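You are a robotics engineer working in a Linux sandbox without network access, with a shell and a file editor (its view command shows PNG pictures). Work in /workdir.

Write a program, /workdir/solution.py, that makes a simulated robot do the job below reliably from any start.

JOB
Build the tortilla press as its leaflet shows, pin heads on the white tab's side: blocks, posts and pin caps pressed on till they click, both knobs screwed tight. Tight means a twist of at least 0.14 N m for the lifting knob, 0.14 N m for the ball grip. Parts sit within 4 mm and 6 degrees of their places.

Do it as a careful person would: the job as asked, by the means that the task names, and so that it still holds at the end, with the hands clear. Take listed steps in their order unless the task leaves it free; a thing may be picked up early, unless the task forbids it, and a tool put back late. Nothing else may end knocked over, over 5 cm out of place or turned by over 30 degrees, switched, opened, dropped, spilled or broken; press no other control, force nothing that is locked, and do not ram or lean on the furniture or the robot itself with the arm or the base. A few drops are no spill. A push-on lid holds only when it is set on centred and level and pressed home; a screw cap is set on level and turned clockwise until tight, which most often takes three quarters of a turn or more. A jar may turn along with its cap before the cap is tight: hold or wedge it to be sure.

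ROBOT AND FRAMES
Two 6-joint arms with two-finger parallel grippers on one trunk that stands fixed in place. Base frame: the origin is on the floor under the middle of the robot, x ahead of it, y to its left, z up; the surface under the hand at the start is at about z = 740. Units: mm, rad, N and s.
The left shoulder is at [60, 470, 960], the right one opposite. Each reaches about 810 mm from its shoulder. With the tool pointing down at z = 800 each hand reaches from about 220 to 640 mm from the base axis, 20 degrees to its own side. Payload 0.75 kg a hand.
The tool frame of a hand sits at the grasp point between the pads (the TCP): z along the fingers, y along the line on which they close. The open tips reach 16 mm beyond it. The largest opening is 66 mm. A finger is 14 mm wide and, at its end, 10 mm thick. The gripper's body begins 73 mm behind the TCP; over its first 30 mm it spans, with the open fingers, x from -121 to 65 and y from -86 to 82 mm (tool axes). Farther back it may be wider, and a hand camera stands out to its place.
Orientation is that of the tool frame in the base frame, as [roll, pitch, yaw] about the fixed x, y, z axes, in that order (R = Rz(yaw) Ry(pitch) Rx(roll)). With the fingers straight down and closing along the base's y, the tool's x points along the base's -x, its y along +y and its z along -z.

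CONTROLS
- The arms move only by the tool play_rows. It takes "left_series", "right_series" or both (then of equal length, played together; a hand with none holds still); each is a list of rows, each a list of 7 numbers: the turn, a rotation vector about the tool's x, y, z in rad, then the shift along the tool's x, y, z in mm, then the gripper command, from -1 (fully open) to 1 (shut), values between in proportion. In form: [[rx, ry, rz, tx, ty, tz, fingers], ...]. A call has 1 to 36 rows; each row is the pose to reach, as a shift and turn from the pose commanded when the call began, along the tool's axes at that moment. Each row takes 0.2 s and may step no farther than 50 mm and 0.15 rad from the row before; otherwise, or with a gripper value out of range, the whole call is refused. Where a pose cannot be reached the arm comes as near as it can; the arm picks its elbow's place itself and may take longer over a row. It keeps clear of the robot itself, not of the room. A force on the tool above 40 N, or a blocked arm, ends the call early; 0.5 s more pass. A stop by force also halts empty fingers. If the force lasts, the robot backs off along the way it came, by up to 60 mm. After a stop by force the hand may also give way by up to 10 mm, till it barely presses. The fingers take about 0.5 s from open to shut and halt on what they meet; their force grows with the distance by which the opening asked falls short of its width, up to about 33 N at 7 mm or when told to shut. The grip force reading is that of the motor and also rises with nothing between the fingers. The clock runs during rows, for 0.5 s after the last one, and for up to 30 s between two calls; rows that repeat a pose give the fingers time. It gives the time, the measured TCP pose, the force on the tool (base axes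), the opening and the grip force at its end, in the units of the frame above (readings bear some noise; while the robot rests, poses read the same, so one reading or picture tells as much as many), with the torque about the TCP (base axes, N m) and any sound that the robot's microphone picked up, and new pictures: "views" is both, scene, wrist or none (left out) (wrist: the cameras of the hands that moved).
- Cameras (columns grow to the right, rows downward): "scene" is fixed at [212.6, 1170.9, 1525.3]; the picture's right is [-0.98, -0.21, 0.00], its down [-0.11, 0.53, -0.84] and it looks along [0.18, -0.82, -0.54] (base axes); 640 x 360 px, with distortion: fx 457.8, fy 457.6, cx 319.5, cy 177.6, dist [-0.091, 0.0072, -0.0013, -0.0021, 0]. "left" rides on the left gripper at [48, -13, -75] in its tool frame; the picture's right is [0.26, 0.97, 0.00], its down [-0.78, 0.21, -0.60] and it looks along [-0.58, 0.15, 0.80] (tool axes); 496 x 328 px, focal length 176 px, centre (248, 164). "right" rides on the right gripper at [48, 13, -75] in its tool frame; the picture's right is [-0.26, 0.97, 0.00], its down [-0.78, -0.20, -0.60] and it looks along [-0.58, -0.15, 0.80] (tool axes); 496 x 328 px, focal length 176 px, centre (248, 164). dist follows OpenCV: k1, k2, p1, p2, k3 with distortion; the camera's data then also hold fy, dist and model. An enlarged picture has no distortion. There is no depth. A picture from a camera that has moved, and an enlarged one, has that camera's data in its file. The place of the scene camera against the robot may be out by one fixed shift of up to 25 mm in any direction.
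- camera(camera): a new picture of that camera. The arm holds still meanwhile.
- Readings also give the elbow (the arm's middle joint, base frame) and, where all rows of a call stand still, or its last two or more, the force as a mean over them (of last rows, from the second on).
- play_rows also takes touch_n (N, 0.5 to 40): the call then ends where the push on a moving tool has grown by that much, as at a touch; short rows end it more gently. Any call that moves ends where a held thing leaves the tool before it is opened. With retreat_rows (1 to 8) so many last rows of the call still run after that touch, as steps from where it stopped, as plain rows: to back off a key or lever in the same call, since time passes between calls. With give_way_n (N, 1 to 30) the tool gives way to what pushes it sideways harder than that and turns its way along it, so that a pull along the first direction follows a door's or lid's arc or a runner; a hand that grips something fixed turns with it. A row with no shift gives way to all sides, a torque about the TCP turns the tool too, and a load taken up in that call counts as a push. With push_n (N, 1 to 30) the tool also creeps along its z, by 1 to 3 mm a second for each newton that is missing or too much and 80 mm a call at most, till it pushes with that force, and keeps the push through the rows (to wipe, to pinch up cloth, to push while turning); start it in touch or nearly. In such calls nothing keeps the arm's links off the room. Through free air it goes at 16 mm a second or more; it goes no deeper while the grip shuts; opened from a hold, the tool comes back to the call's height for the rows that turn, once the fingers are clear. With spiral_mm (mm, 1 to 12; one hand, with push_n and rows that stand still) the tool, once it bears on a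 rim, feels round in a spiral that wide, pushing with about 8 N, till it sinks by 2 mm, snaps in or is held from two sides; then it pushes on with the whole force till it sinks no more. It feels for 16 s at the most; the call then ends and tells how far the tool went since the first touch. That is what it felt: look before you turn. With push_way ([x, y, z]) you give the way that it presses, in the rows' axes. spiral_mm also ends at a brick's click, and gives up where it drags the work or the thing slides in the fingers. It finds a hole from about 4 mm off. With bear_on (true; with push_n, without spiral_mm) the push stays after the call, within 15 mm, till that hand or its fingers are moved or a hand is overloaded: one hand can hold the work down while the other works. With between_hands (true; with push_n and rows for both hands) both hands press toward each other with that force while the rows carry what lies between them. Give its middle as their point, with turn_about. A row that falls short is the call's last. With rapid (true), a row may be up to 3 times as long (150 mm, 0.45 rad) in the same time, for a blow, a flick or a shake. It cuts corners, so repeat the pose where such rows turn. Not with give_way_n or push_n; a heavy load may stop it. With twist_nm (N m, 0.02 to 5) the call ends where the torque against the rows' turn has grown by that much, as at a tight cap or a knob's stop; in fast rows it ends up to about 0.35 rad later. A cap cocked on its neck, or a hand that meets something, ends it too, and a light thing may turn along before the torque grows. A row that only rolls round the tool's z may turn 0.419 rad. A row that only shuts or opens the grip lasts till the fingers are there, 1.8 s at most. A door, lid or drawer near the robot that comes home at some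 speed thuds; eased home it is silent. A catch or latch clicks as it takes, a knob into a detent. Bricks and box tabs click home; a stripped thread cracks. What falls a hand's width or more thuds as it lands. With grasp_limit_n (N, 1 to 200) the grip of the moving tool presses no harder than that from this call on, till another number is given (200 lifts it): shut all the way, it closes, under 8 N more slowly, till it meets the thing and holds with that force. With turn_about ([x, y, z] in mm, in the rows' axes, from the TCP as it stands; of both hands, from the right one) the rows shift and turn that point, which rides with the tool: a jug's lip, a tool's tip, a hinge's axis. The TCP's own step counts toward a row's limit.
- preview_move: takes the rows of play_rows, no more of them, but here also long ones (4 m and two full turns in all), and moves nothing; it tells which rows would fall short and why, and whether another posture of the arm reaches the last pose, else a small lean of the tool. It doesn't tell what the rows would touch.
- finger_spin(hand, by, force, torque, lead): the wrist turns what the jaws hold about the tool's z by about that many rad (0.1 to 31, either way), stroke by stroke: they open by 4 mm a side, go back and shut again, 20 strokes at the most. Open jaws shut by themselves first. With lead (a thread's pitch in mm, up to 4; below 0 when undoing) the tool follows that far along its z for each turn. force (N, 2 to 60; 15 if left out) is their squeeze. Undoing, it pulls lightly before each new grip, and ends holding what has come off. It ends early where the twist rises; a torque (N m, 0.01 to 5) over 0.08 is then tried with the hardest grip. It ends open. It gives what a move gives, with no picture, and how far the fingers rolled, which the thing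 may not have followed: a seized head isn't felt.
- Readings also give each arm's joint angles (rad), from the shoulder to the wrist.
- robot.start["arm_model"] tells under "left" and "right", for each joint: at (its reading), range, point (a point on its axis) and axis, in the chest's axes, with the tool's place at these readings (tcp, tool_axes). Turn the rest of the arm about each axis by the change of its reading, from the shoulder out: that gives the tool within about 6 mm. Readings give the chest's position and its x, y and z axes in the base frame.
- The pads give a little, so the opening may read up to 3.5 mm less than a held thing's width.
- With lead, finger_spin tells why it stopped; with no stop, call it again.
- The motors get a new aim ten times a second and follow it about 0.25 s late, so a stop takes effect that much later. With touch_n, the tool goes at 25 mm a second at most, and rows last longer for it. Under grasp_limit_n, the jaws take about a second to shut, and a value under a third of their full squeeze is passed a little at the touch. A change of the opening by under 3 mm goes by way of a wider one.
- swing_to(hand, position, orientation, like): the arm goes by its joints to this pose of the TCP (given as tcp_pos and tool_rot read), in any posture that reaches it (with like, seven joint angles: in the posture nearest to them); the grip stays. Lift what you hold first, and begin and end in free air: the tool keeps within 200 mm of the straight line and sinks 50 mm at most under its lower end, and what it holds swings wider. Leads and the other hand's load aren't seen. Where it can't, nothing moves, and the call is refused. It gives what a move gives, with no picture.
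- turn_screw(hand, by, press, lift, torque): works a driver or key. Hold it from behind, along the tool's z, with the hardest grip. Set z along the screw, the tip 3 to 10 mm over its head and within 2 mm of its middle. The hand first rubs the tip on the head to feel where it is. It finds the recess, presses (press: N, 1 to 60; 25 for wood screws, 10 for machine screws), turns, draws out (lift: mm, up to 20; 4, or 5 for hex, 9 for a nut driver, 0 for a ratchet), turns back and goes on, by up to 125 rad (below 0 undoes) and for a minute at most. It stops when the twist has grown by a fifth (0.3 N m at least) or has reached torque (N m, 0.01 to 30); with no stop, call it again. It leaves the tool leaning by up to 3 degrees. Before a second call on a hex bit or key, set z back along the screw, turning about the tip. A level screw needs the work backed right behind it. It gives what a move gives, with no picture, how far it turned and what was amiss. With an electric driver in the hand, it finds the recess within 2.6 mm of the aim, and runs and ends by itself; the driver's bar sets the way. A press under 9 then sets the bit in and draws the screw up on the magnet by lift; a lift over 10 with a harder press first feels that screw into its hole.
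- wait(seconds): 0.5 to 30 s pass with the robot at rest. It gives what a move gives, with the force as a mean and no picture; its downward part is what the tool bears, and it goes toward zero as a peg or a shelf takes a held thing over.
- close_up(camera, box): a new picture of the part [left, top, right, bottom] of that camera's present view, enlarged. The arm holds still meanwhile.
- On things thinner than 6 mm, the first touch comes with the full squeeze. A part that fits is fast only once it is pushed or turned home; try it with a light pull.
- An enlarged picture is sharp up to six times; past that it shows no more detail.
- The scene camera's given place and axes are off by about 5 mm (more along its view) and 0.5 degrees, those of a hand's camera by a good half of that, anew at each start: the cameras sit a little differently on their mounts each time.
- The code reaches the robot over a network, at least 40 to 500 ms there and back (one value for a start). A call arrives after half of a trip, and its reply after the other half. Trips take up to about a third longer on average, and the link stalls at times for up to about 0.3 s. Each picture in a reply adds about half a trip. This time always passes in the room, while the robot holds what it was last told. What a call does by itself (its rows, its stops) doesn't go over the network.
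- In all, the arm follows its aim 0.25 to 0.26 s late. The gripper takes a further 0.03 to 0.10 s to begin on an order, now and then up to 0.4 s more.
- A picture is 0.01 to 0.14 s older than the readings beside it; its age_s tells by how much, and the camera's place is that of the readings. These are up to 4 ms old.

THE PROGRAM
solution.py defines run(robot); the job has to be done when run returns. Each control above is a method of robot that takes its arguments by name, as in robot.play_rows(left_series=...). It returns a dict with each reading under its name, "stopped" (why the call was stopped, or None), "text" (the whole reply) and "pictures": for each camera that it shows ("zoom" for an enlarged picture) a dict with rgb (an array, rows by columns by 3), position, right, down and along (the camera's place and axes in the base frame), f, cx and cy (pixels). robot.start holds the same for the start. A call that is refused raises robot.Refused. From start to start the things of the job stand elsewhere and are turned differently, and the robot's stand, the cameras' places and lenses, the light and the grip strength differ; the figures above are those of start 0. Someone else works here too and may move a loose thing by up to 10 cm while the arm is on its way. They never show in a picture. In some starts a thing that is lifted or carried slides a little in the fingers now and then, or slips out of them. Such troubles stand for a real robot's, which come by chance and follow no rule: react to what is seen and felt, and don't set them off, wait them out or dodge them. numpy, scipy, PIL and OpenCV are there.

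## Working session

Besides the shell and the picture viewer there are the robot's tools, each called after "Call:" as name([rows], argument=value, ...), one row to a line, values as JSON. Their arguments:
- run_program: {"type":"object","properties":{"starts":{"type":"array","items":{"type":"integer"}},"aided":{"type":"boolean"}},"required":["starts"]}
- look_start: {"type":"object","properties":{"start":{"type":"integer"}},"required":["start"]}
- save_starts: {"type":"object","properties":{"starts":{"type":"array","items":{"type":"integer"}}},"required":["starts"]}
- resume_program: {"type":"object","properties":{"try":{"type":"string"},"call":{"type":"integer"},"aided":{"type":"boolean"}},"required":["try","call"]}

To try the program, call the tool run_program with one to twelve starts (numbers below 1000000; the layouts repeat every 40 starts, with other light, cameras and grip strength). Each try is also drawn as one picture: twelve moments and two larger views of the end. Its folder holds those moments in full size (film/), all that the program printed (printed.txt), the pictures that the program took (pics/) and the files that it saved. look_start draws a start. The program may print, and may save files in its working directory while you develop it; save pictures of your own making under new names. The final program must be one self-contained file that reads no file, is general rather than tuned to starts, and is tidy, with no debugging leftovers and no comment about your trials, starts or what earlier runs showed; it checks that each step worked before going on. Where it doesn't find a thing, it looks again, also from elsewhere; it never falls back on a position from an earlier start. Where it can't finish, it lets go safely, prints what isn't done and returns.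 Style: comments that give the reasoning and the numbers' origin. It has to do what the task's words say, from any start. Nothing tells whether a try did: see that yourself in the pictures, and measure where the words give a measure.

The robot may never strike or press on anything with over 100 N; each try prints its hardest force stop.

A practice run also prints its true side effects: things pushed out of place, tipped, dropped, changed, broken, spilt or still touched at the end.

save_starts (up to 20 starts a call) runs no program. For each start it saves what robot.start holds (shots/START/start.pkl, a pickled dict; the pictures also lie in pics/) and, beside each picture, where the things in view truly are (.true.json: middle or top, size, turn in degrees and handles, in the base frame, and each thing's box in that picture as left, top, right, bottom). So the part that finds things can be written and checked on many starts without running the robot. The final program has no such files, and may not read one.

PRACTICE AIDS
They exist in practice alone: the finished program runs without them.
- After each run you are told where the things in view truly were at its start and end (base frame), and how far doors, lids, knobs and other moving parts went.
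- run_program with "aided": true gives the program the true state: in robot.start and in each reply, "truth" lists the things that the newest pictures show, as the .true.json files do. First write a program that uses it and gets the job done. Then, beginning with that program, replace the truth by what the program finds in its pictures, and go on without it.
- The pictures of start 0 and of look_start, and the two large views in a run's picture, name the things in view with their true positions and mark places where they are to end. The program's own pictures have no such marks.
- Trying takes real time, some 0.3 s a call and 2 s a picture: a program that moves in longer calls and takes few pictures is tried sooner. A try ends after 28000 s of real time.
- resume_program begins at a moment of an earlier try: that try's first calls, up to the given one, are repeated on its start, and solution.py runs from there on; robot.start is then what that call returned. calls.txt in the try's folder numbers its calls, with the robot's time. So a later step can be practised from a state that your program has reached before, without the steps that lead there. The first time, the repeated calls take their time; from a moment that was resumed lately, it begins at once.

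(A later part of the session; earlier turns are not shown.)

```bash
cd /workdir; cat src/f_world.py; ls runs/038_start65/ov | awk -F_ '$1>=670 && $1<=702' | tr '\n' ' '; F=1 W=300 ./tr.sh 038_start65 677 682
```

```text
# ----------------------------------------------------------------------------------------------
# The room: what is in the way, and what the cameras see of it
# ----------------------------------------------------------------------------------------------
FOREARM_SHAPE = Shape([box((-35, 35), (-35, 35), (-30, FOREARM))], margin=5)


def gap_between(shape, pose, others, enough):
    """The clearance between a shape and others, or enough."""
    points = apply(pose, shape.skin)
    low, high = points.min(0), points.max(0)
    for other, other_pose in others:
        middle = apply(other_pose, other.middle)
        if enough > 0 and np.linalg.norm(middle - middle.clip(low, high)) < other.reach + enough:
            enough = other.distance(apply(inv(other_pose), points), enough)
            enough = shape.distance(apply(inv(pose) @ other_pose, other.skin), enough)
    return enough


def nearest(shape, pose, others, enough):
    """The same, with the table among the others."""
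    return gap_between(shape, pose, others, min(enough, (shape.skin @ pose[2, :3]).min() + pose[2, 3] - TABLE))


def least_support(thing):
    """True fits have a support of 0.62 and more, false ones up to 0.57. A pin's long, bright shank
    shows its edges less well, but on the press only its ends are seen."""
    return 0.35 if thing.kind in PIN_LENGTH and thing.root.kind != "base" else 0.58


class World:
    def __init__(self, robot):
        self.link, self.belief, self.things = Link(robot), Belief(), []
        self.corner = np.full(2, np.inf)   # of the table, nearest and farthest right, once it has been seen
        self.arms = self.link.arms = [Arm(self.link, self.belief, self.corner, side, robot.start) for side in ("left", "right")]

    def other(self, arm):
        return self.arms[arm is self.arms[0]]

    def all(self, kind):
        return [thing for thing in self.things if thing.kind == kind]

    # Moving about
    def obstacles(self, arm=None, skip=()):
        found = [(thing.shape, thing.pose) for thing in self.things if thing not in skip and not (arm and thing is arm.load)]
        if arm:
            other = self.other(arm)
            posture = other.true_posture(other.q)
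            found += [(hand(round(other.gap)), other.pose), (FOREARM_SHAPE, frame(posture.fore, posture.elbow))]
        return found

    def tops(self, skip, margin):
        """A function that tells how high the things within a margin of points stand. Beyond the
        table's edges, and by the leaflet and the next kit, nothing can be put down."""
        image = np.full((330, 200), TABLE, np.float32)
        pieces = [apply(pose, piece.corners) for shape, pose in self.obstacles(skip=skip) for piece in shape.pieces]
        for corners in sorted(pieces, key=lambda corners: corners[:, 2].max()):
            outline = cv2.convexHull(np.round((corners[:, :2] - (100, -500)) / 4).astype(np.int32))
            cv2.fillConvexPoly(image, outline, float(corners[:, 2].max()))
        image = cv2.dilate(image, cv2.getStructuringElement(cv2.MORPH_ELLIPSE, (margin // 2 + 1,) * 2))

        def tops(points, edges=True):
            cells = np.round((points[..., :2] - (100, -500)) / 4).astype(int).clip(0, (199, 329))
            off = edges & ((points[..., :2] < self.corner + margin + 5) | (points[..., :2] > self.corner + (385, 755))).any(-1)
            return np.where(off, np.inf, image[cells[..., 1], cells[..., 0]])

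        return tops

    def distances(self, things):
        """A function that tells how far points lie from these things, seen from above; negative inside."""
        image = np.ones((660, 400), np.uint8)
        for thing in things:
            outline = cv2.convexHull(np.round((apply(thing.pose, thing.shape.corners)[:, :2] - (100, -500)) / 2).astype(np.int32))
            cv2.fillConvexPoly(image, outline, 0)
        image = 2 * (cv2.distanceTransform(image, cv2.DIST_L2, 5) - cv2.distanceTransform(1 - image, cv2.DIST_L2, 5)).clip(-99, 99)

        def distances(points):
            cells = np.round((points[..., :2] - (100, -500)) / 2).astype(int).clip(0, (399, 659))
            return image[cells[..., 1], cells[..., 0]]

        return distances

    def clearance(self, arm, tools, enough, skip=()):
        """How near the hand and its load come to anything in these poses, or enough."""
        if not arm.has_room(np.array(tools), 10).all():
            return 0.0
        obstacles = self.obstacles(arm, skip)
        for tool in tools:
            enough = nearest(hand(round(max(arm.gap, arm.opening))), tool, obstacles, enough)
            if arm.load:
                enough = nearest(arm.load.shape, tool @ arm.load.place.value, obstacles, enough)
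        return enough

    def travel(self, arm, goal):
        """Up, across by the joints, and down; no higher than is needed to pass 20 mm clear of
        everything, so that a part that slips has no long fall."""
        start = arm.pose
        lowest = min(start[2, 3], goal[2, 3])
        for height in np.arange(lowest, max(lowest + 1, TABLE + 300), 20):
            first, last = arm.raised(start, height), arm.raised(goal, height)
            a, b = arm.solve(first), arm.solve(last)
            coarse = [arm.pose_at(q) for q in np.linspace(a, b, 9)]
            steps = np.array([difference(*pair) for pair in zip(coarse, coarse[1:])]).reshape(8, 2, 3)
            count = int(8 * (np.linalg.norm(steps, axis=2) / [44, 0.135]).max()) + 1
            if self.clearance(arm, [arm.pose_at(q) for q in np.linspace(a, b, 2 * count + 1)], 20) >= 20:
                break
        path = [arm.q] + ([] if first is start else arm.line(first, 200, ease=False))
        path += list(np.linspace(a, b, count + 1)[1:])
        path += [] if last is goal else arm.line(goal, 200, ease=False, start=last)
        # Shorter steps at the end, so that the arm doesn't swing past the goal.
        arm.follow(path[1:-1] + [path[-2] + share * (path[-1] - path[-2]) for share in (0.6, 0.9, 1.0)])
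        arm.take_stock()

    def park(self, arm):
        goal = frame(DOWN, (330, 440 * arm.sign, TABLE + 270))
        if np.linalg.norm(arm.pose[:3, 3] - goal[:3, 3]) > 50:
            self.travel(arm, goal)

    # Seeing
    def blockers(self, arm, thing):
        back = inv(arm.eye)
        others = self.obstacles(arm, [thing])
        if arm.load not in (None, thing):
            others.append((arm.load.shape, arm.load.pose))
        return [(fingers(round(arm.gap)), inv(arm.mount.value))] + [(shape, back @ pose) for shape, pose in others]

    def expect(self, arm, thing):
        """Where a thing should show in the camera's frame, the rates, and how sure that is. Its edges
        show within 0.15 mm of where they are, or 0.5 mm on steel, and its distance within 0.6 %."""
        guess, rates = relative(arm.known_eye(), thing.known())
        blur, sight = 0.5 if thing.kind in PIN_LENGTH else 0.15, np.r_[inv(guess)[:3, 3] - thing.shape.middle, 0, 0, 0]
        own = spread_of(blur / 2, blur / thing.shape.reach / DEG) + 0.006 ** 2 * np.outer(sight, sight)
        return guess, rates, self.belief.spread(rates) + own

    def frame_up(self, arm, thing, start=None):
        """A picture of what can be seen of a thing."""
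        guess, _, spread = self.expect(arm, thing)
        if start is not None:
            guess, spread = inv(arm.eye) @ start, spread_of(1, 1)
        outline = Outline(arm.lens, thing.shape, guess, self.blockers(arm, thing), spacing=2)
        points = apply(arm.eye @ guess, outline.points if len(outline.points) > 3 else thing.shape.corners)
        return arm.shoot(points, 4 + 2.5 * np.sqrt(np.trace(spread[:3, :3]) / 2))

    def see(self, arm, thing, start=None):
        """Finds a thing near where it is expected, or near a start, and learns from it."""
        picture = self.frame_up(arm, thing, start)
        guess, rates, spread = self.expect(arm, thing)
        fitting = functools.partial(Fit, [picture], thing.shape, guess, spread, self.blockers(arm, thing))
        # Stronger edges nearby can draw a wide search off, most of all from the dark plate on the dark
        # base. So narrow searches are made too.
        starts = [guess]
        if thing.kind in HINGED and isinstance(thing.holder, Thing):
            starts = [guess @ swung(thing.kind, degrees) for degrees in np.arange(-4.5, 5, 1.5)]
        elif thing.kind == "ball" and thing is arm.load and arm.fitting:
            # Only its neck shows how it has rolled between the pads.
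            starts += [guess @ shift(z=BALL) @ turn(tilt) @ shift(z=-BALL) for tilt in (*ring(9 * DEG, 6), *ring(18 * DEG, 9))]
        fits = [fitting(start if start is None else inv(arm.eye) @ start)] + [fitting(pose, near=True) for pose in starts]
        fit = max(fits, key=lambda fit: fit.merit)
        found = fit.support >= least_support(thing) and fit.surprise < 5.5
        if found:
            self.belief.settle(rates, spread, own_difference(guess, fit.pose), fit.spread)
        return found

    def best_of(self, arm, thing, shape, picture, guesses, riders=(), unlikely=()):
        """Of several (pose in the room, spread) guesses for a thing, the one that fits best: its
        index and its fit. A few edges fit anywhere, so they count for less. Riders only hide it.
        A guess whose index is among the unlikely has to fit clearly better than the others."""
        back, blockers = inv(arm.eye), self.blockers(arm, thing)
        fits = [Fit([picture], shape, back @ pose, spread,
                    blockers + [(part.shape, back @ pose @ inv(thing.pose) @ part.pose) for part in riders])
                for pose, spread in guesses]
        for fit in fits:
            fit.support *= min(fit.count / 40, 1) * (fit.surprise < 5.5)
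        return max(enumerate(fits), key=lambda entry: entry[1].merit * (0.88 if entry[0] in unlikely else 1))

    def reverses(self, arm, thing):
        """But for its holes, a block or post looks the same end for end. If they show that it lies the
        other way round than was thought, this takes note and says so."""
        flip = shift(*2 * thing.shape.middle) @ turn(np.pi * X)
        guesses = [(pose, spread_of(0.5, 1)) for pose in (thing.pose, thing.pose @ flip)]
        flipped, _ = self.best_of(arm, thing, thing.shape, self.frame_up(arm, thing), guesses, unlikely=[1])
        if flipped:
            thing.place.follow(thing.place.value @ flip, carry(flip) @ thing.place.rates)
        return flipped

    def in_sight(self, arm, thing):
        """How many mm of a thing's edges the camera should see."""
        outline = Outline(arm.lens, thing.shape, self.expect(arm, thing)[0], self.blockers(arm, thing), most=2000)
        return np.sum(4 / outline.scale)

    def find_fingers(self, arm):
        """The fingertips in the picture tell how the camera sits on the hand."""
        shape = fingers(round(arm.gap))
        picture = arm.shoot(apply(arm.pose, [(0, side * (arm.gap / 2 + 8), 8) for side in (1, -1)]), 12)
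        guess, rates = relative(arm.known_eye(), arm.known())
        spread = self.belief.spread(rates) + spread_of(0.3, 0.1)
        fit = Fit([picture], shape, guess, spread)
        if fit.support > 0.6:
            self.belief.settle(rates, spread, own_difference(guess, fit.pose), fit.spread)
        return fit.support > 0.6

    def overlook(self, target, distance, arms, heading=0.0):
        """Brings a camera to where it has a point in the open band above the fingers, and gives its
        arm. If it can, it looks from the robot's side, or from so many degrees round from there."""
        views = []
        for arm, yaw, lean in itertools.product(arms, range(-180, 180, 20), (0, 10, 20, 32, 44, -12, -24)):
            R = rot((heading + yaw) * DEG * Z) @ DOWN @ rot(-lean * DEG * Y)
            sight = np.array([-np.sin(13 * DEG), 0, np.cos(13 * DEG)])
            tool = frame(R, target - R @ (arm.mount.value[:3, 3] + distance * sight))
            views.append((arm.effort(tool) + abs(yaw) / 60 + (lean / 30) ** 2, arm, tool))
        for cost, arm, tool in sorted(views, key=lambda view: view[0]):
            if np.isfinite(cost) and nearest(hand(OPEN), tool, self.obstacles(), 25) >= 25:
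                self.park(self.other(arm))
                arm.opening = OPEN
                self.travel(arm, tool)
                return arm
        return None
0671_ball.jpg 0674_base.jpg 0676_base.jpg 0679_base.jpg 0681_base.jpg 0697_base.jpg 0698_plate.jpg 0699_lever.jpg 0700_lever.jpg 0701_lever.jpg 0702_shortpin.jpg 677 close_in left [462.9 355.7 764.2] None 1.3/0.8/0.1 [0.1 -0.7 1.4] F [-7.9 0.9 2.4]
677 = function
677 reach Hold base8 [1 0 0] alone=False
677 travel right [446 69.9 795.2]
678 > play_rows {} heard: pop,pop
679 fit base ok sup 0.87 sur 2.0 det 0.76 n 329 d [0.3 0.8 1] [-0.4 -0.4 0.1]
680 close_in right [445.4 69.6 765.1] None 1.7/0.6/0.4 [1.1 0.7 -1.3] F [-5.4 -5.8 2.8]
681 fit base ok sup 0.93 sur 1.0 det 0.17 n 105 d [0.3 -0.2 0.4] [-0.1 -0 -0]
682 close_in right [445.2 70.6 765.1] None 1.4/0.5/0.2 [-1.1 0.3 -1] F [-11.1 -9.6 4]
682 = function
```

```bash
cd /workdir; cat src/e_arm.py
```

```text
# ----------------------------------------------------------------------------------------------
# The arms
# ----------------------------------------------------------------------------------------------
# Lengths from the robot's arm model: shoulder to elbow, elbow to wrist, wrist to TCP.
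UPPER_ARM, FOREARM, WRIST = np.array([59.55, 0.0, 300.0]), 300.0, 199.8
JOINTS = [0, 1, 3, 4, 5, 6]          # the readings' third angle is always 0
# Measured in free motion: how far each joint gives way (rad for each N m).
GIVE = np.array([14, 8, 7, 17, 17, 65]) / 1000
OPEN, EMPTY = 66.0, 2.5              # the thinnest thing to hold, a pin's shank, reads 4.5 mm or more
# The robot's own stand reaches this far ahead and this high (probed with preview_move, plus 12 mm).
STAND = (180.0, 858.0)
HAND_CORNERS = np.vstack([piece.corners for piece in HAND_BODY])


class Trouble(Exception):
    """A step didn't work out; it may be tried again. lost is a thing that has to be looked for."""

    def __init__(self, what, lost=None):
        super().__init__(what)
        self.lost = lost


def about_y(angle):
    c, s = np.cos(angle), np.sin(angle)
    return np.array([[c, 0, s], [0, 1, 0], [-s, 0, c]])


def about_z(angle):
    c, s = np.cos(angle), np.sin(angle)
    return np.array([[c, -s, 0], [s, c, 0], [0, 0, 1]])


class Posture:
    def __init__(self, arm, q):
        waist = about_z(-arm.sign * q[0])
        self.upper = waist @ about_y(q[1])
        self.fore = waist @ about_y(q[1] + q[2])
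        rolled = self.fore @ about_z(-arm.sign * q[3])
        R = rolled @ about_y(q[4]) @ about_z(-arm.sign * q[5])
        self.elbow = arm.shoulder + self.upper @ UPPER_ARM
        self.wrist = self.elbow + FOREARM * self.fore[:, 2]
        self.tool = frame(R, self.wrist + WRIST * R[:, 2])
        self.axes = np.array([-arm.sign * Z, waist[:, 1], waist[:, 1], -arm.sign * self.fore[:, 2],
                              rolled[:, 1], -arm.sign * R[:, 2]])
        self.pivots = np.array([arm.shoulder] * 2 + [self.elbow] + [self.wrist] * 3)

    def rates(self, point):
        """The shift of a point on the hand, and the hand's turn, for a turn of each joint."""
        return np.vstack([np.cross(self.axes, point - self.pivots).T, self.axes.T])

    def torques(self, point, force, torque=(0, 0, 0)):
        return self.rates(point).T @ np.r_[np.asarray(force) / 1000, torque]

    def sag(self):
        """How far each command must lie from its joint to bear the arm's weight (fitted to the
        readings in many postures)."""
        links = np.array([self.upper[:, 2], self.fore[:, 2], self.tool[:3, 2]])
        weights = [[0, 0, 0], [15.5, 12, 3.8], [0, 9.5, 2.4], [0, 0, 7], [0, 0, 6], [0, 0, 0]]
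        return np.sum(self.axes @ np.cross(links, Z).T * weights, 1) / 1000

    def friction(self):
        """How far each joint trails its command as it moves; the shoulder does so more under load."""
        return np.array([3, 7.7 + 340 * abs(self.sag()[1]), 7.5, 3, 3.5, 3]) / 1000


class Arm:
    """Joint angles here are always those that the motors read; poses are the true ones, as far
    as the pictures have told the difference."""

    def __init__(self, link, belief, corner, side, start):
        self.link, self.corner, self.side, self.sign = link, corner, side, 1 if side == "left" else -1
        self.shoulder = np.round(start["chest position"]) + (60, 470 * self.sign, 0)
        self.q, self.opening = None, OPEN
        # The part in the fingers, the same if the arm bears it, how it was taken, what it rode on
        # before, and the seat that it is bound for.
        self.held = self.load = self.hold = self.taken_from = self.fitting = None
        self.zero = Offset(belief, np.zeros(6), np.diag(np.array([1, 1, 1, 2.5, 2.5, 2.5]) * DEG) ** 2)
        self.flex = Offset(belief, [0, -0.42, -0.44, 0, 0, 0], np.diag([0, 0.25, 0.27, 0.6, 0.5, 0]) ** 2)
        self.drift = Offset(belief, np.zeros(6), spread_of(0.8, 0.25))
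        self.read(start)
        self.lens = Picture(start["pictures"][side])
        self.tint = np.zeros(2)
        self.read_mount = inv(Posture(self, self.q).tool) @ self.lens.read
        self.mount = Offset(belief, self.read_mount, spread_of(2.5, 0.3))
        self.command, self.ways, self.trims = self.felt_command, np.ones(6, int), np.zeros((2, 6))
        self.rests, self.setbacks = 1, []

    # Where the arm is
    def angles(self, tool):
        """The joint angles that give a pose (or each of an array of them), with the elbow up and the
        wrist bent down. Out of reach, the elbow's angle says so by being straight."""
        x, y, z = np.moveaxis(tool[..., :3, 3] - WRIST * tool[..., :3, 2] - self.shoulder, -1, 0)
        upper, out = np.linalg.norm(UPPER_ARM), np.hypot(x, y)
        bend = np.arccos(np.clip((out ** 2 + z ** 2 - upper ** 2 - FOREARM ** 2) / (2 * upper * FOREARM), -1, 1))
        lean = np.arctan2(out, z) - np.arctan2(FOREARM * np.sin(bend), upper + FOREARM * np.cos(bend))
        crank, heading = np.arctan2(UPPER_ARM[0], UPPER_ARM[2]), np.arctan2(y, x)
        c, s, cos, sin = np.cos(heading), np.sin(heading), np.cos(lean + bend), np.sin(lean + bend)
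        fore = np.stack([c * cos, s * cos, -sin, -s, c, 0 * c, c * sin, s * sin, cos], -1)
        R = fore.reshape(x.shape + (3, 3)) @ tool[..., :3, :3]
        return np.stack([-self.sign * heading, lean - crank, bend + crank,
                         -self.sign * np.arctan2(R[..., 1, 2], R[..., 0, 2]), np.arccos(np.clip(R[..., 2, 2], -1, 1)),
                         -self.sign * np.arctan2(R[..., 2, 1], -R[..., 2, 0])], -1)

    def sag(self, q, force=(0, 0, 0)):
        """As Posture.sag, with the load's weight and a force that the TCP exerts."""
        posture, weight = Posture(self, q), WEIGHTS.get(self.load.kind, 0) if self.load else 0
        return posture.sag() + GIVE * posture.torques(posture.tool[:3, 3], force + weight * Z)

    def true_posture(self, q):
        return Posture(self, q + self.zero.value + self.flex.value * self.sag(q))

    def pose_at(self, q):
        return nudged(self.true_posture(q).tool, self.drift.value)

    def solve(self, tool):
        q = self.angles(tool @ inv(nudged(np.eye(4), self.drift.value))) - self.zero.value
        return q - self.flex.value * self.sag(q)

    def effort(self, tool):
        """How awkward a pose is: 0 is easy, infinite is out of reach. Near a straight elbow or wrist
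        the joints must go far for a small step of the hand, and friction spoils the aim. The other
        limits lie just inside the joints' ranges. Where things went wrong more than once, it counts too."""
        _, lean, elbow, twist, bend, roll = np.moveaxis(self.angles(tool) - self.zero.value, -1, 0)
        room = np.stack([1.19 - lean, elbow - 0.42, 1.9 - abs(twist), bend - 0.2, 2.1 - bend, 2.95 - abs(roll)], -1)
        cost = np.clip(1 - room / [0.08, 0.55, 1.0, 0.4, 0.2, 0.3], 0, 1) ** 2 @ [1, 3, 1, 1, 1, 1]
        alike = sum(np.exp(-(((tool - pose)[..., :3, :] / (0.4, 0.4, 0.4, 70)) ** 2).sum((-1, -2))) for pose in self.setbacks)
        cost += 2.5 * np.maximum(alike - 1, 0)
        x, z = (tool[..., k, :3] @ HAND_CORNERS.T + tool[..., k, 3:] for k in (0, 2))
        free = (tool[..., 0, 3] > 205) & ((x > STAND[0]) | (z > STAND[1])).all(-1)
        return np.where(free & self.has_room(tool) & (room.min(-1) > 0), cost, np.inf)[()]

    def has_room(self, tool, slack=0.0):
        """Whether the hand's body keeps clear of the leaflet and of the next kit on the table. The
        leaflet stands behind all parts, over 400 mm from the table's edge, and leans back by 27
        degrees. The next kit begins 780 mm from the table's end and is up to 80 mm high."""
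        x, y, z = (tool[..., k, :3] @ HAND_CORNERS.T + tool[..., k, 3:] for k in range(3))
        leaflet = np.maximum(tool[..., 0, 3:], self.corner[0] + 375) + 30 + 0.45 * (z - TABLE)
        return ((x < leaflet + slack) & ((y < self.corner[1] + 790) | (z > TABLE + 88 - slack))).all(-1)

    def raised(self, pose, height):
        """A pose lifted to a height, and drawn in if that is out of reach."""
        if height > pose[2, 3]:
            pose = moved(pose, (height - pose[2, 3]) * Z)
            for _ in range(12):
                if self.angles(pose)[2] < 0.45:
                    pose = moved(pose, 8 * unit((self.shoulder - pose[:3, 3]) * [1, 1, 0]))
        return pose

    @property
    def pose(self):
        return self.pose_at(self.q)

    @property
    def eye(self):
        return self.pose @ self.mount.value

    def known(self):
        posture = self.true_posture(self.q)
        rates = np.kron(np.eye(2), posture.tool[:3, :3].T) @ posture.rates(posture.tool[:3, 3])
        return self.pose, rates @ self.zero.rates + rates * self.sag(self.q) @ self.flex.rates + self.drift.rates

    def known_eye(self):
        return self.mount.upon(*self.known())

    def read(self, reply):
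        def value(name):
            return reply[f"{self.side}_{name}"]

        roll, pitch, yaw = value("tool_rot")
        tool = frame(rot(yaw * Z) @ rot(pitch * Y) @ rot(roll * X), value("tcp_pos"))
        self.arrive(self.angles(tool))
        self.gap = value("finger_gap")
        self.force = np.array(reply.get(f"{self.side}_mean force", value("wrist_force")), float)
        self.twist = -float(np.dot(value("torque"), tool[:3, 2]))
        # The forces are reckoned from the motors, so they tell how far off the command lies.
        posture = Posture(self, self.q)
        self.strain = GIVE * posture.torques(posture.wrist, self.force, value("torque"))
        self.felt_command = Posture(self, self.q + posture.sag() - self.strain).tool

    def arrive(self, q):
        """The error that the joints' zeros and flex don't explain changes over about 150 mm."""
        if self.q is not None:
            way = difference(Posture(self, self.q).tool, Posture(self, q).tool)
            keep = np.exp(-(np.linalg.norm(way[:3]) + 150 * np.linalg.norm(way[3:])) / 150)
            self.drift.value *= keep
            self.drift.loosen((1 - keep ** 2) * spread_of(0.8, 0.25), keep)
        self.q = q

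    # Moving
    def lead(self, q, force=(0, 0, 0)):
        """The joints' commands that bring them to these angles, with a force at the TCP. Each is
        led by its friction in the way that it is going, and by what has been learnt about that way."""
        return q + self.sag(q, force) + (2 * self.ways - 1) * Posture(self, q).friction() + self.trims[self.ways, range(6)]

    def commands(self, path, forces=itertools.repeat((0, 0, 0))):
        poses, before = [], self.q
        for q, force in zip(path, forces):
            self.ways, before = np.where(np.abs(q - before) > 0.0004, q > before, self.ways), q
            poses.append(Posture(self, self.lead(q, force)).tool)
        return poses

    def rows(self, poses):
        """The poses, with more put in wherever a step is longer than a row may be."""
        steps, before = [], self.command
        for pose in poses:
            way = own_difference(before, pose)
            limit = 0.41 if np.abs(way[:5]).max() < 1e-6 else 0.145
            count = int(max(np.linalg.norm(way[:3]) / 48, np.linalg.norm(way[3:]) / limit)) + 1
            steps += [between(before, pose, (k + 1) / count) for k in range(count)]
            before = pose
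        return steps

    def series(self, poses):
        ways = [own_difference(self.command, pose) for pose in poses]
        return [[*map(float, way[3:]), *map(float, way[:3]), float(1 - 2 * self.opening / OPEN)] for way in ways]

    def play(self, poses, **options):
        """Goes through commanded poses."""
        while poses:
            poses = self.rows(poses)
            now, poses = poses[:36], poses[36:]
            self.link.play({self: now}, **options)

    def follow(self, path):
        self.play(self.commands(path))

    def take_stock(self):
        """Rows count from the pose last commanded, which the robot doesn't tell. The forces show it
        within 2 mm at each rest, so it is the mean of those, begun anew after a stop."""
        self.rests += 1
        self.command = between(self.command, self.felt_command, max(1 / self.rests, 0.15))

    def line(self, goal, speed=150.0, ease=True, start=None):
        """Joint angles for a straight way to a pose, slow at its end; speed in mm a second."""
        start = self.pose if start is None else start
        way = difference(start, goal)
        length = max(np.linalg.norm(way[:3]), 200 * np.linalg.norm(way[3:]), 1e-6)
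        left, step = [0.0], 1.5 if ease else speed / 5
        while left[-1] + step < length:
            left.append(left[-1] + step)
            step = min(2 * step, speed / 5)
        return [self.solve(between(goal, start, rest / length)) for rest in left[::-1]]

    def miss(self, goal, point):
        """How far a point of the hand (in its own axes) is from where the goal has it, and the turn."""
        return difference(self.pose @ shift(*point), goal @ shift(*point))

    def close_in(self, goal, way, within, point=(0, 0, 0), tries=8):
        """Brings a point of the hand within so many mm of a goal, from which it will go on along a way.
        The joints stick and slip by 2 to 4 mrad, so small corrections fail. But a slow run-up
        from the same side ends in much the same place each time, and that can be trimmed."""
        q = self.solve(goal)
        back = self.solve(moved(goal, -3 * way)) - q
        self.ways = np.where(np.abs(back) > 0.0005, back < 0, self.ways)
        back -= (2 * self.ways - 1) * (2 * Posture(self, q).friction() + 0.009)
        trims, before = self.trims.copy(), np.inf
        for count in range(tries):
            aim = self.lead(q)
            self.play([Posture(self, aim + share * back).tool for share in (0.6, 1, 0.7, 0.4, 0.2, 0.1, 0, 0)])
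            miss = self.miss(goal, point)
            along, far = miss[:3] @ way, np.linalg.norm(miss[:3])
            # Friction alone shows as up to 20 N, and a miss that is its doing shrinks when it is trimmed.
            if np.linalg.norm(self.force) > 27 or count > 1 and far > max(5, 0.8 * before):
                self.trims = trims
                raise Trouble("something is in the hand's way")
            self.learn(q, 0.35 if count else 0.7)
            before = far
            if max(np.linalg.norm(miss[:3] - along * way), abs(along) / 2.5, 40 * np.linalg.norm(miss[3:])) < within:
                return

    def learn(self, q, share):
        """The joints should have come to these angles. Most of the miss holds for either way."""
        step = share * np.clip(q - self.q, -0.02, 0.02)
        self.trims += 0.75 * step
        self.trims[self.ways, range(6)] += 0.25 * step

    def glide(self, goal, speed=60.0):
        """Straight on to a pose. Joints that have hardly any way to go are left as they stick."""
        path = self.line(goal, speed)
        way = path[-1] - self.solve(frame(goal[:3, :3], self.pose[:3, 3]))
        way = np.where(np.abs(path[-1] - self.q) > 0.02, path[-1] - self.q, way)
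        self.ways = np.where(np.abs(way) > 0.008, way > 0, self.ways)
        self.play([Posture(self, self.lead(q)).tool for q in path + path[-1:]])

    def creep(self, goal, way, point=(0, 0, 0)):
        """Inches along a way to a goal that is a few mm off. The aim begins short of it, and moves on
        till the readings show that a point of the hand is there."""
        step = self.solve(moved(goal, 3 * way)) - self.q
        self.ways = np.where(np.abs(step) > 0.002, step > 0, self.ways)
        for ahead in np.arange(-1.2, 3, 0.8):
            if self.miss(goal, point)[:3] @ way < 0.6:
                return
            path = self.line(moved(goal, ahead * way), 15)
            self.play([Posture(self, self.lead(q)).tool for q in path + path[-1:]])

    def leaning(self, goal, force, yielding=False):
        """Commands that lean on what holds the hand at a goal. They are worked out joint by joint,
        so that the force has no part that would shove the work sideways. A yielding hand only
        stands against the force: it is not helped over its own friction, and goes by the force read."""
        q, now = self.solve(goal), self.angles(self.command)
        aim = q + self.sag(q, force) + now - self.angles(self.felt_command) if yielding else self.lead(q, force)
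        return [Posture(self, q).tool for q in np.linspace(now, aim, 6)[[1, 2, 3, 4, 5, 5, 5]]]

    def set_fingers(self, opening, rows=2, **options):
        self.opening = float(np.clip(opening, 0, OPEN))
        self.play([self.command] * rows, **options)

    # Looking
    def shoot(self, points=None, margin=0.0, finest=0.2):
        """A picture of these points of the room with a margin round them, or of the whole view.
        It is not enlarged beyond finest mm to a pixel."""
        size = np.array([self.lens.width, self.lens.height], float)
        middle, share = size / 2, 1.0
        if points is not None:
            seen = apply(inv(self.eye), points)
            pixels, depth = self.lens.project(seen), np.maximum(seen[:, 2:], 30)
            room = 1.2 * margin * self.lens.f / depth
            low, high = np.clip((pixels - room).min(0), 0, size), np.clip((pixels + room).max(0), 0, size)
            share = np.clip(max(*(high - low) / size, finest * self.lens.f / np.median(depth)), 1 / 6, 1)
            middle = np.clip((low + high) / 2, share * size / 2, size - share * size / 2)
        return self.enlarge(middle - share * size / 2, share)

    def enlarge(self, corner, share):
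        size = np.array([self.lens.width, self.lens.height], float)
        corners = np.r_[corner, corner + share * size].clip(0, np.r_[size, size])
        reply = self.link.call("close_up", camera=self.side, box=[float(v) for v in corners])
        picture = Picture(reply["pictures"]["zoom"], self.tint)
        self.arrive(self.angles(picture.read @ inv(self.read_mount)))
        return picture


class Link:
    """Calls the robot and hands the readings to both arms. It also keeps count of the sounds:
    a part snaps as it clicks home, and pops if it comes loose again."""

    def __init__(self, robot):
        self.robot, self.arms, self.reply = robot, [], robot.start
        # All snaps; snaps less pops, and the most that this has come to; whether a thread has cracked.
        self.snaps, self.clicks, self.most, self.cracked = 0, 0, 0, False

    def call(self, control, **arguments):
        try:
            self.reply = getattr(self.robot, control)(**arguments)
        except self.robot.Refused as refusal:
            raise Trouble(f"the robot refused: {refusal}") from None
        sounds = " ".join(line for line in self.reply["text"].splitlines() if line.startswith("heard"))
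        for sound in re.findall("snap|pop", sounds):
            self.snaps += sound == "snap"
            self.clicks += 1 if sound == "snap" else -1
            self.most = max(self.most, self.clicks)
        self.cracked |= "crack" in sounds
        if "clock" in self.reply:
            for arm in self.arms:
                arm.read(self.reply)
        return self.reply

    def play(self, moves, **options):
        """One call of rows, for one arm or both."""
        series = {f"{arm.side}_series": arm.series(poses) for arm, poses in moves.items()}
        stopped = self.call("play_rows", **series, **options)["stopped"]
        for arm, poses in moves.items():
            # After a stop the robot holds the arm where it is, so the command lies above it by the sag.
            arm.command = Posture(arm, arm.q + Posture(arm, arm.q).sag()).tool if stopped else poses[-1]
            arm.rests *= not stopped
        for arm in self.arms:
            if arm.held and arm.gap < EMPTY:
                part = arm.held
                part.ride_on(None if arm.load else arm.taken_from)
                arm.held = arm.load = None
                raise Trouble(f"the {part.kind} slipped out of the fingers", lost=part)
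        if stopped:
            raise Trouble(f"the arm was stopped: {stopped}")
```

```bash
cd /workdir; cat mont.py; python3 mont.py a 3 1.0 runs/038_start65/ov/0674_base.jpg runs/038_start65/ov/0676_base.jpg runs/038_start65/ov/0679_base.jpg runs/038_start65/ov/0681_base.jpg runs/038_start65/ov/0697_base.jpg runs/038_start65/ov/0701_lever.jpg; ls runs/038_start65/ runs/038_start65/film; ls runs/038_start98/ov | awk -F_ '$1>=476 && $1<=515' | tr '\n' ' '
```

```text
import sys
from PIL import Image, ImageDraw
def mont(files,out,cols=3,scale=1.0,labels=None):
    ims=[Image.open(f).convert('RGB') if isinstance(f,str) else Image.fromarray(f) for f in files]
    ims=[i.resize((int(i.width*scale),int(i.height*scale)),Image.LANCZOS) for i in ims]
    w=max(i.width for i in ims);h=max(i.height for i in ims)
    rows=(len(ims)+cols-1)//cols
    M=Image.new('RGB',(w*cols,h*rows))
    for k,i in enumerate(ims):
        M.paste(i,(w*(k%cols),h*(k//cols)))
        l=labels[k] if labels else (files[k][-30:] if isinstance(files[k],str) else str(k))
        ImageDraw.Draw(M).text((w*(k%cols)+2,h*(k//cols)+2),l,fill=(255,255,0))
    M.save(out)
if __name__=='__main__':
    mont(sys.argv[4:],sys.argv[1],int(sys.argv[2]),float(sys.argv[3]))
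runs/038_start65/:
calls.txt
film
film.png
fits.pkl
moves.pkl
ov
pics
printed.txt
solution.py
trace.txt

runs/038_start65/film:
00_0s.png
01_49s.png
02_97s.png
03_163s.png
04_259s.png
05_401s.png
06_649s.png
07_802s.png
08_988s.png
09_1241s.png
10_1529s.png
11_1833s.png
0476_base.jpg 0477_shortpin.jpg 0479_base.jpg 0480_shortpin.jpg 0484_base.jpg 0486_base.jpg 0487_shortpin.jpg 0490_base.jpg 0492_base.jpg 0494_base.jpg 0498_base.jpg 0499_plate.jpg 0500_lever.jpg 0501_longpin.jpg 0503_base.jpg 0505_base.jpg 0511_base.jpg 0512_plate.jpg 0513_lever.jpg 0514_longpin.jpg Traceback (most recent call last):
    format = EXTENSION[ext]
             ~~~~~~~~~^^^^^
KeyError: ''

The above exception was the direct cause of the following exception:

Traceback (most recent call last):
  File "/workdir/mont.py", line 15, in <module>
    mont(sys.argv[4:],sys.argv[1],int(sys.argv[2]),float(sys.argv[3]))
    ~~~~^^^^^^^^^^^^^^^^^^^^^^^^^^^^^^^^^^^^^^^^^^^^^^^^^^^^^^^^^^^^^^
  File "/workdir/mont.py", line 13, in mont
    M.save(out)
    ~~~~~~^^^^^
ValueError: unknown file extension: 
```

View /workdir/v/a.png

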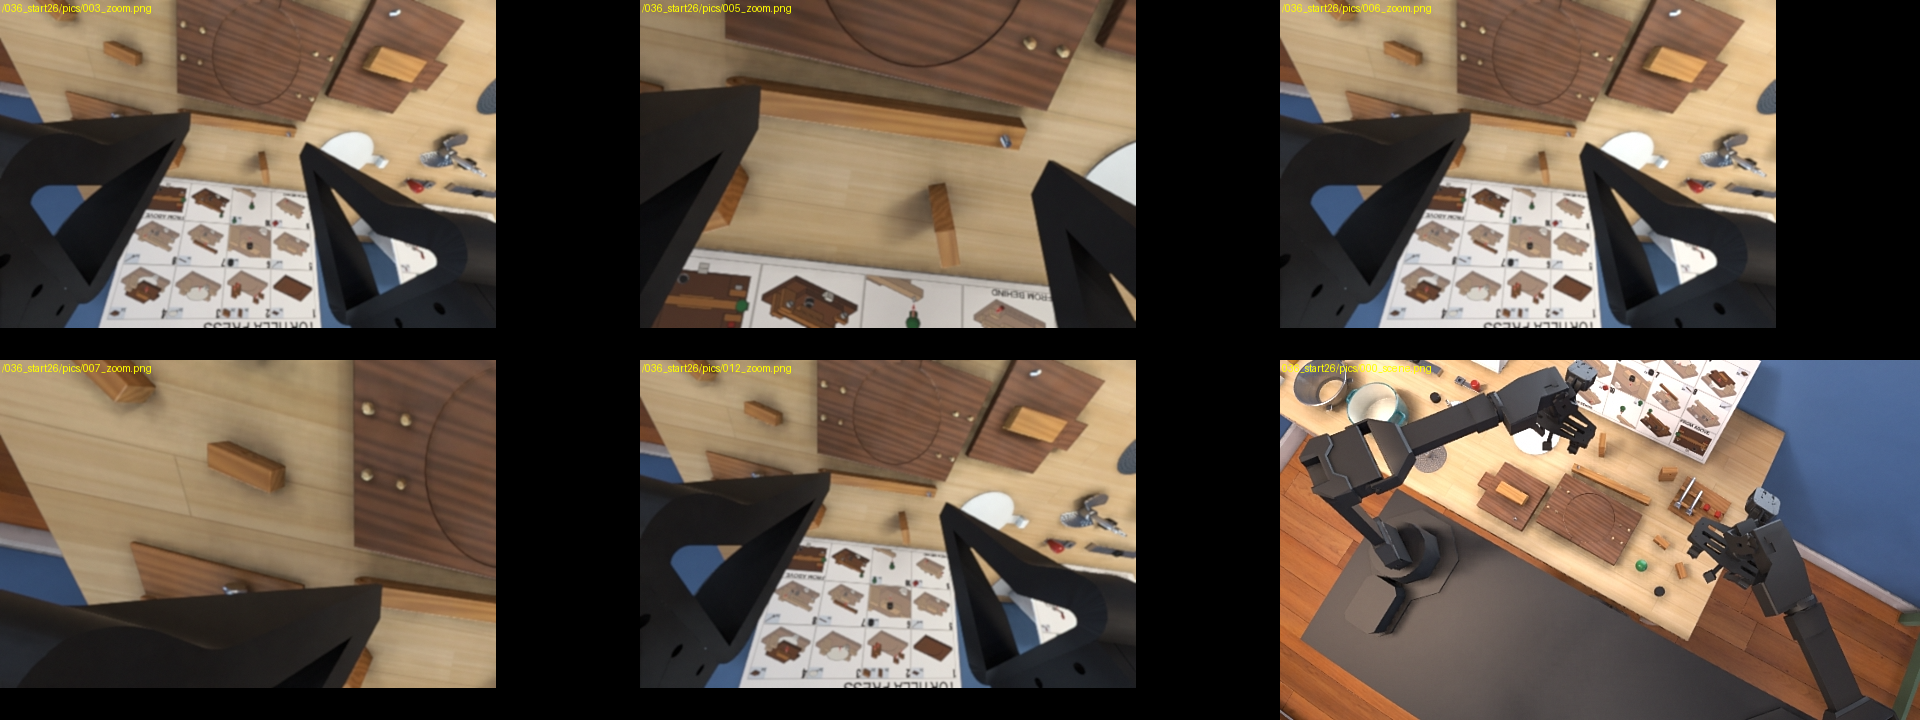

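```bash
cd /workdir; R=runs/038_start65; python3 mont.py v/a.png 3 1.0 $R/ov/0674_base.jpg $R/ov/0676_base.jpg $R/ov/0679_base.jpg $R/ov/0681_base.jpg $R/ov/0697_base.jpg $R/film/09_1241s.png; R=runs/038_start98;  python3 mont.py v/b.png 4 0.9 $R/ov/0479_base.jpg $R/ov/0480_shortpin.jpg $R/ov/0484_base.jpg $R/ov/0487_shortpin.jpg $R/ov/0490_base.jpg $R/ov/0492_base.jpg $R/ov/0494_base.jpg $R/ov/0498_base.jpg  $R/ov/0503_base.jpg $R/ov/0505_base.jpg $R/ov/0511_base.jpg $R/ov/0516_base.jpg
```

```text
(no output)
```

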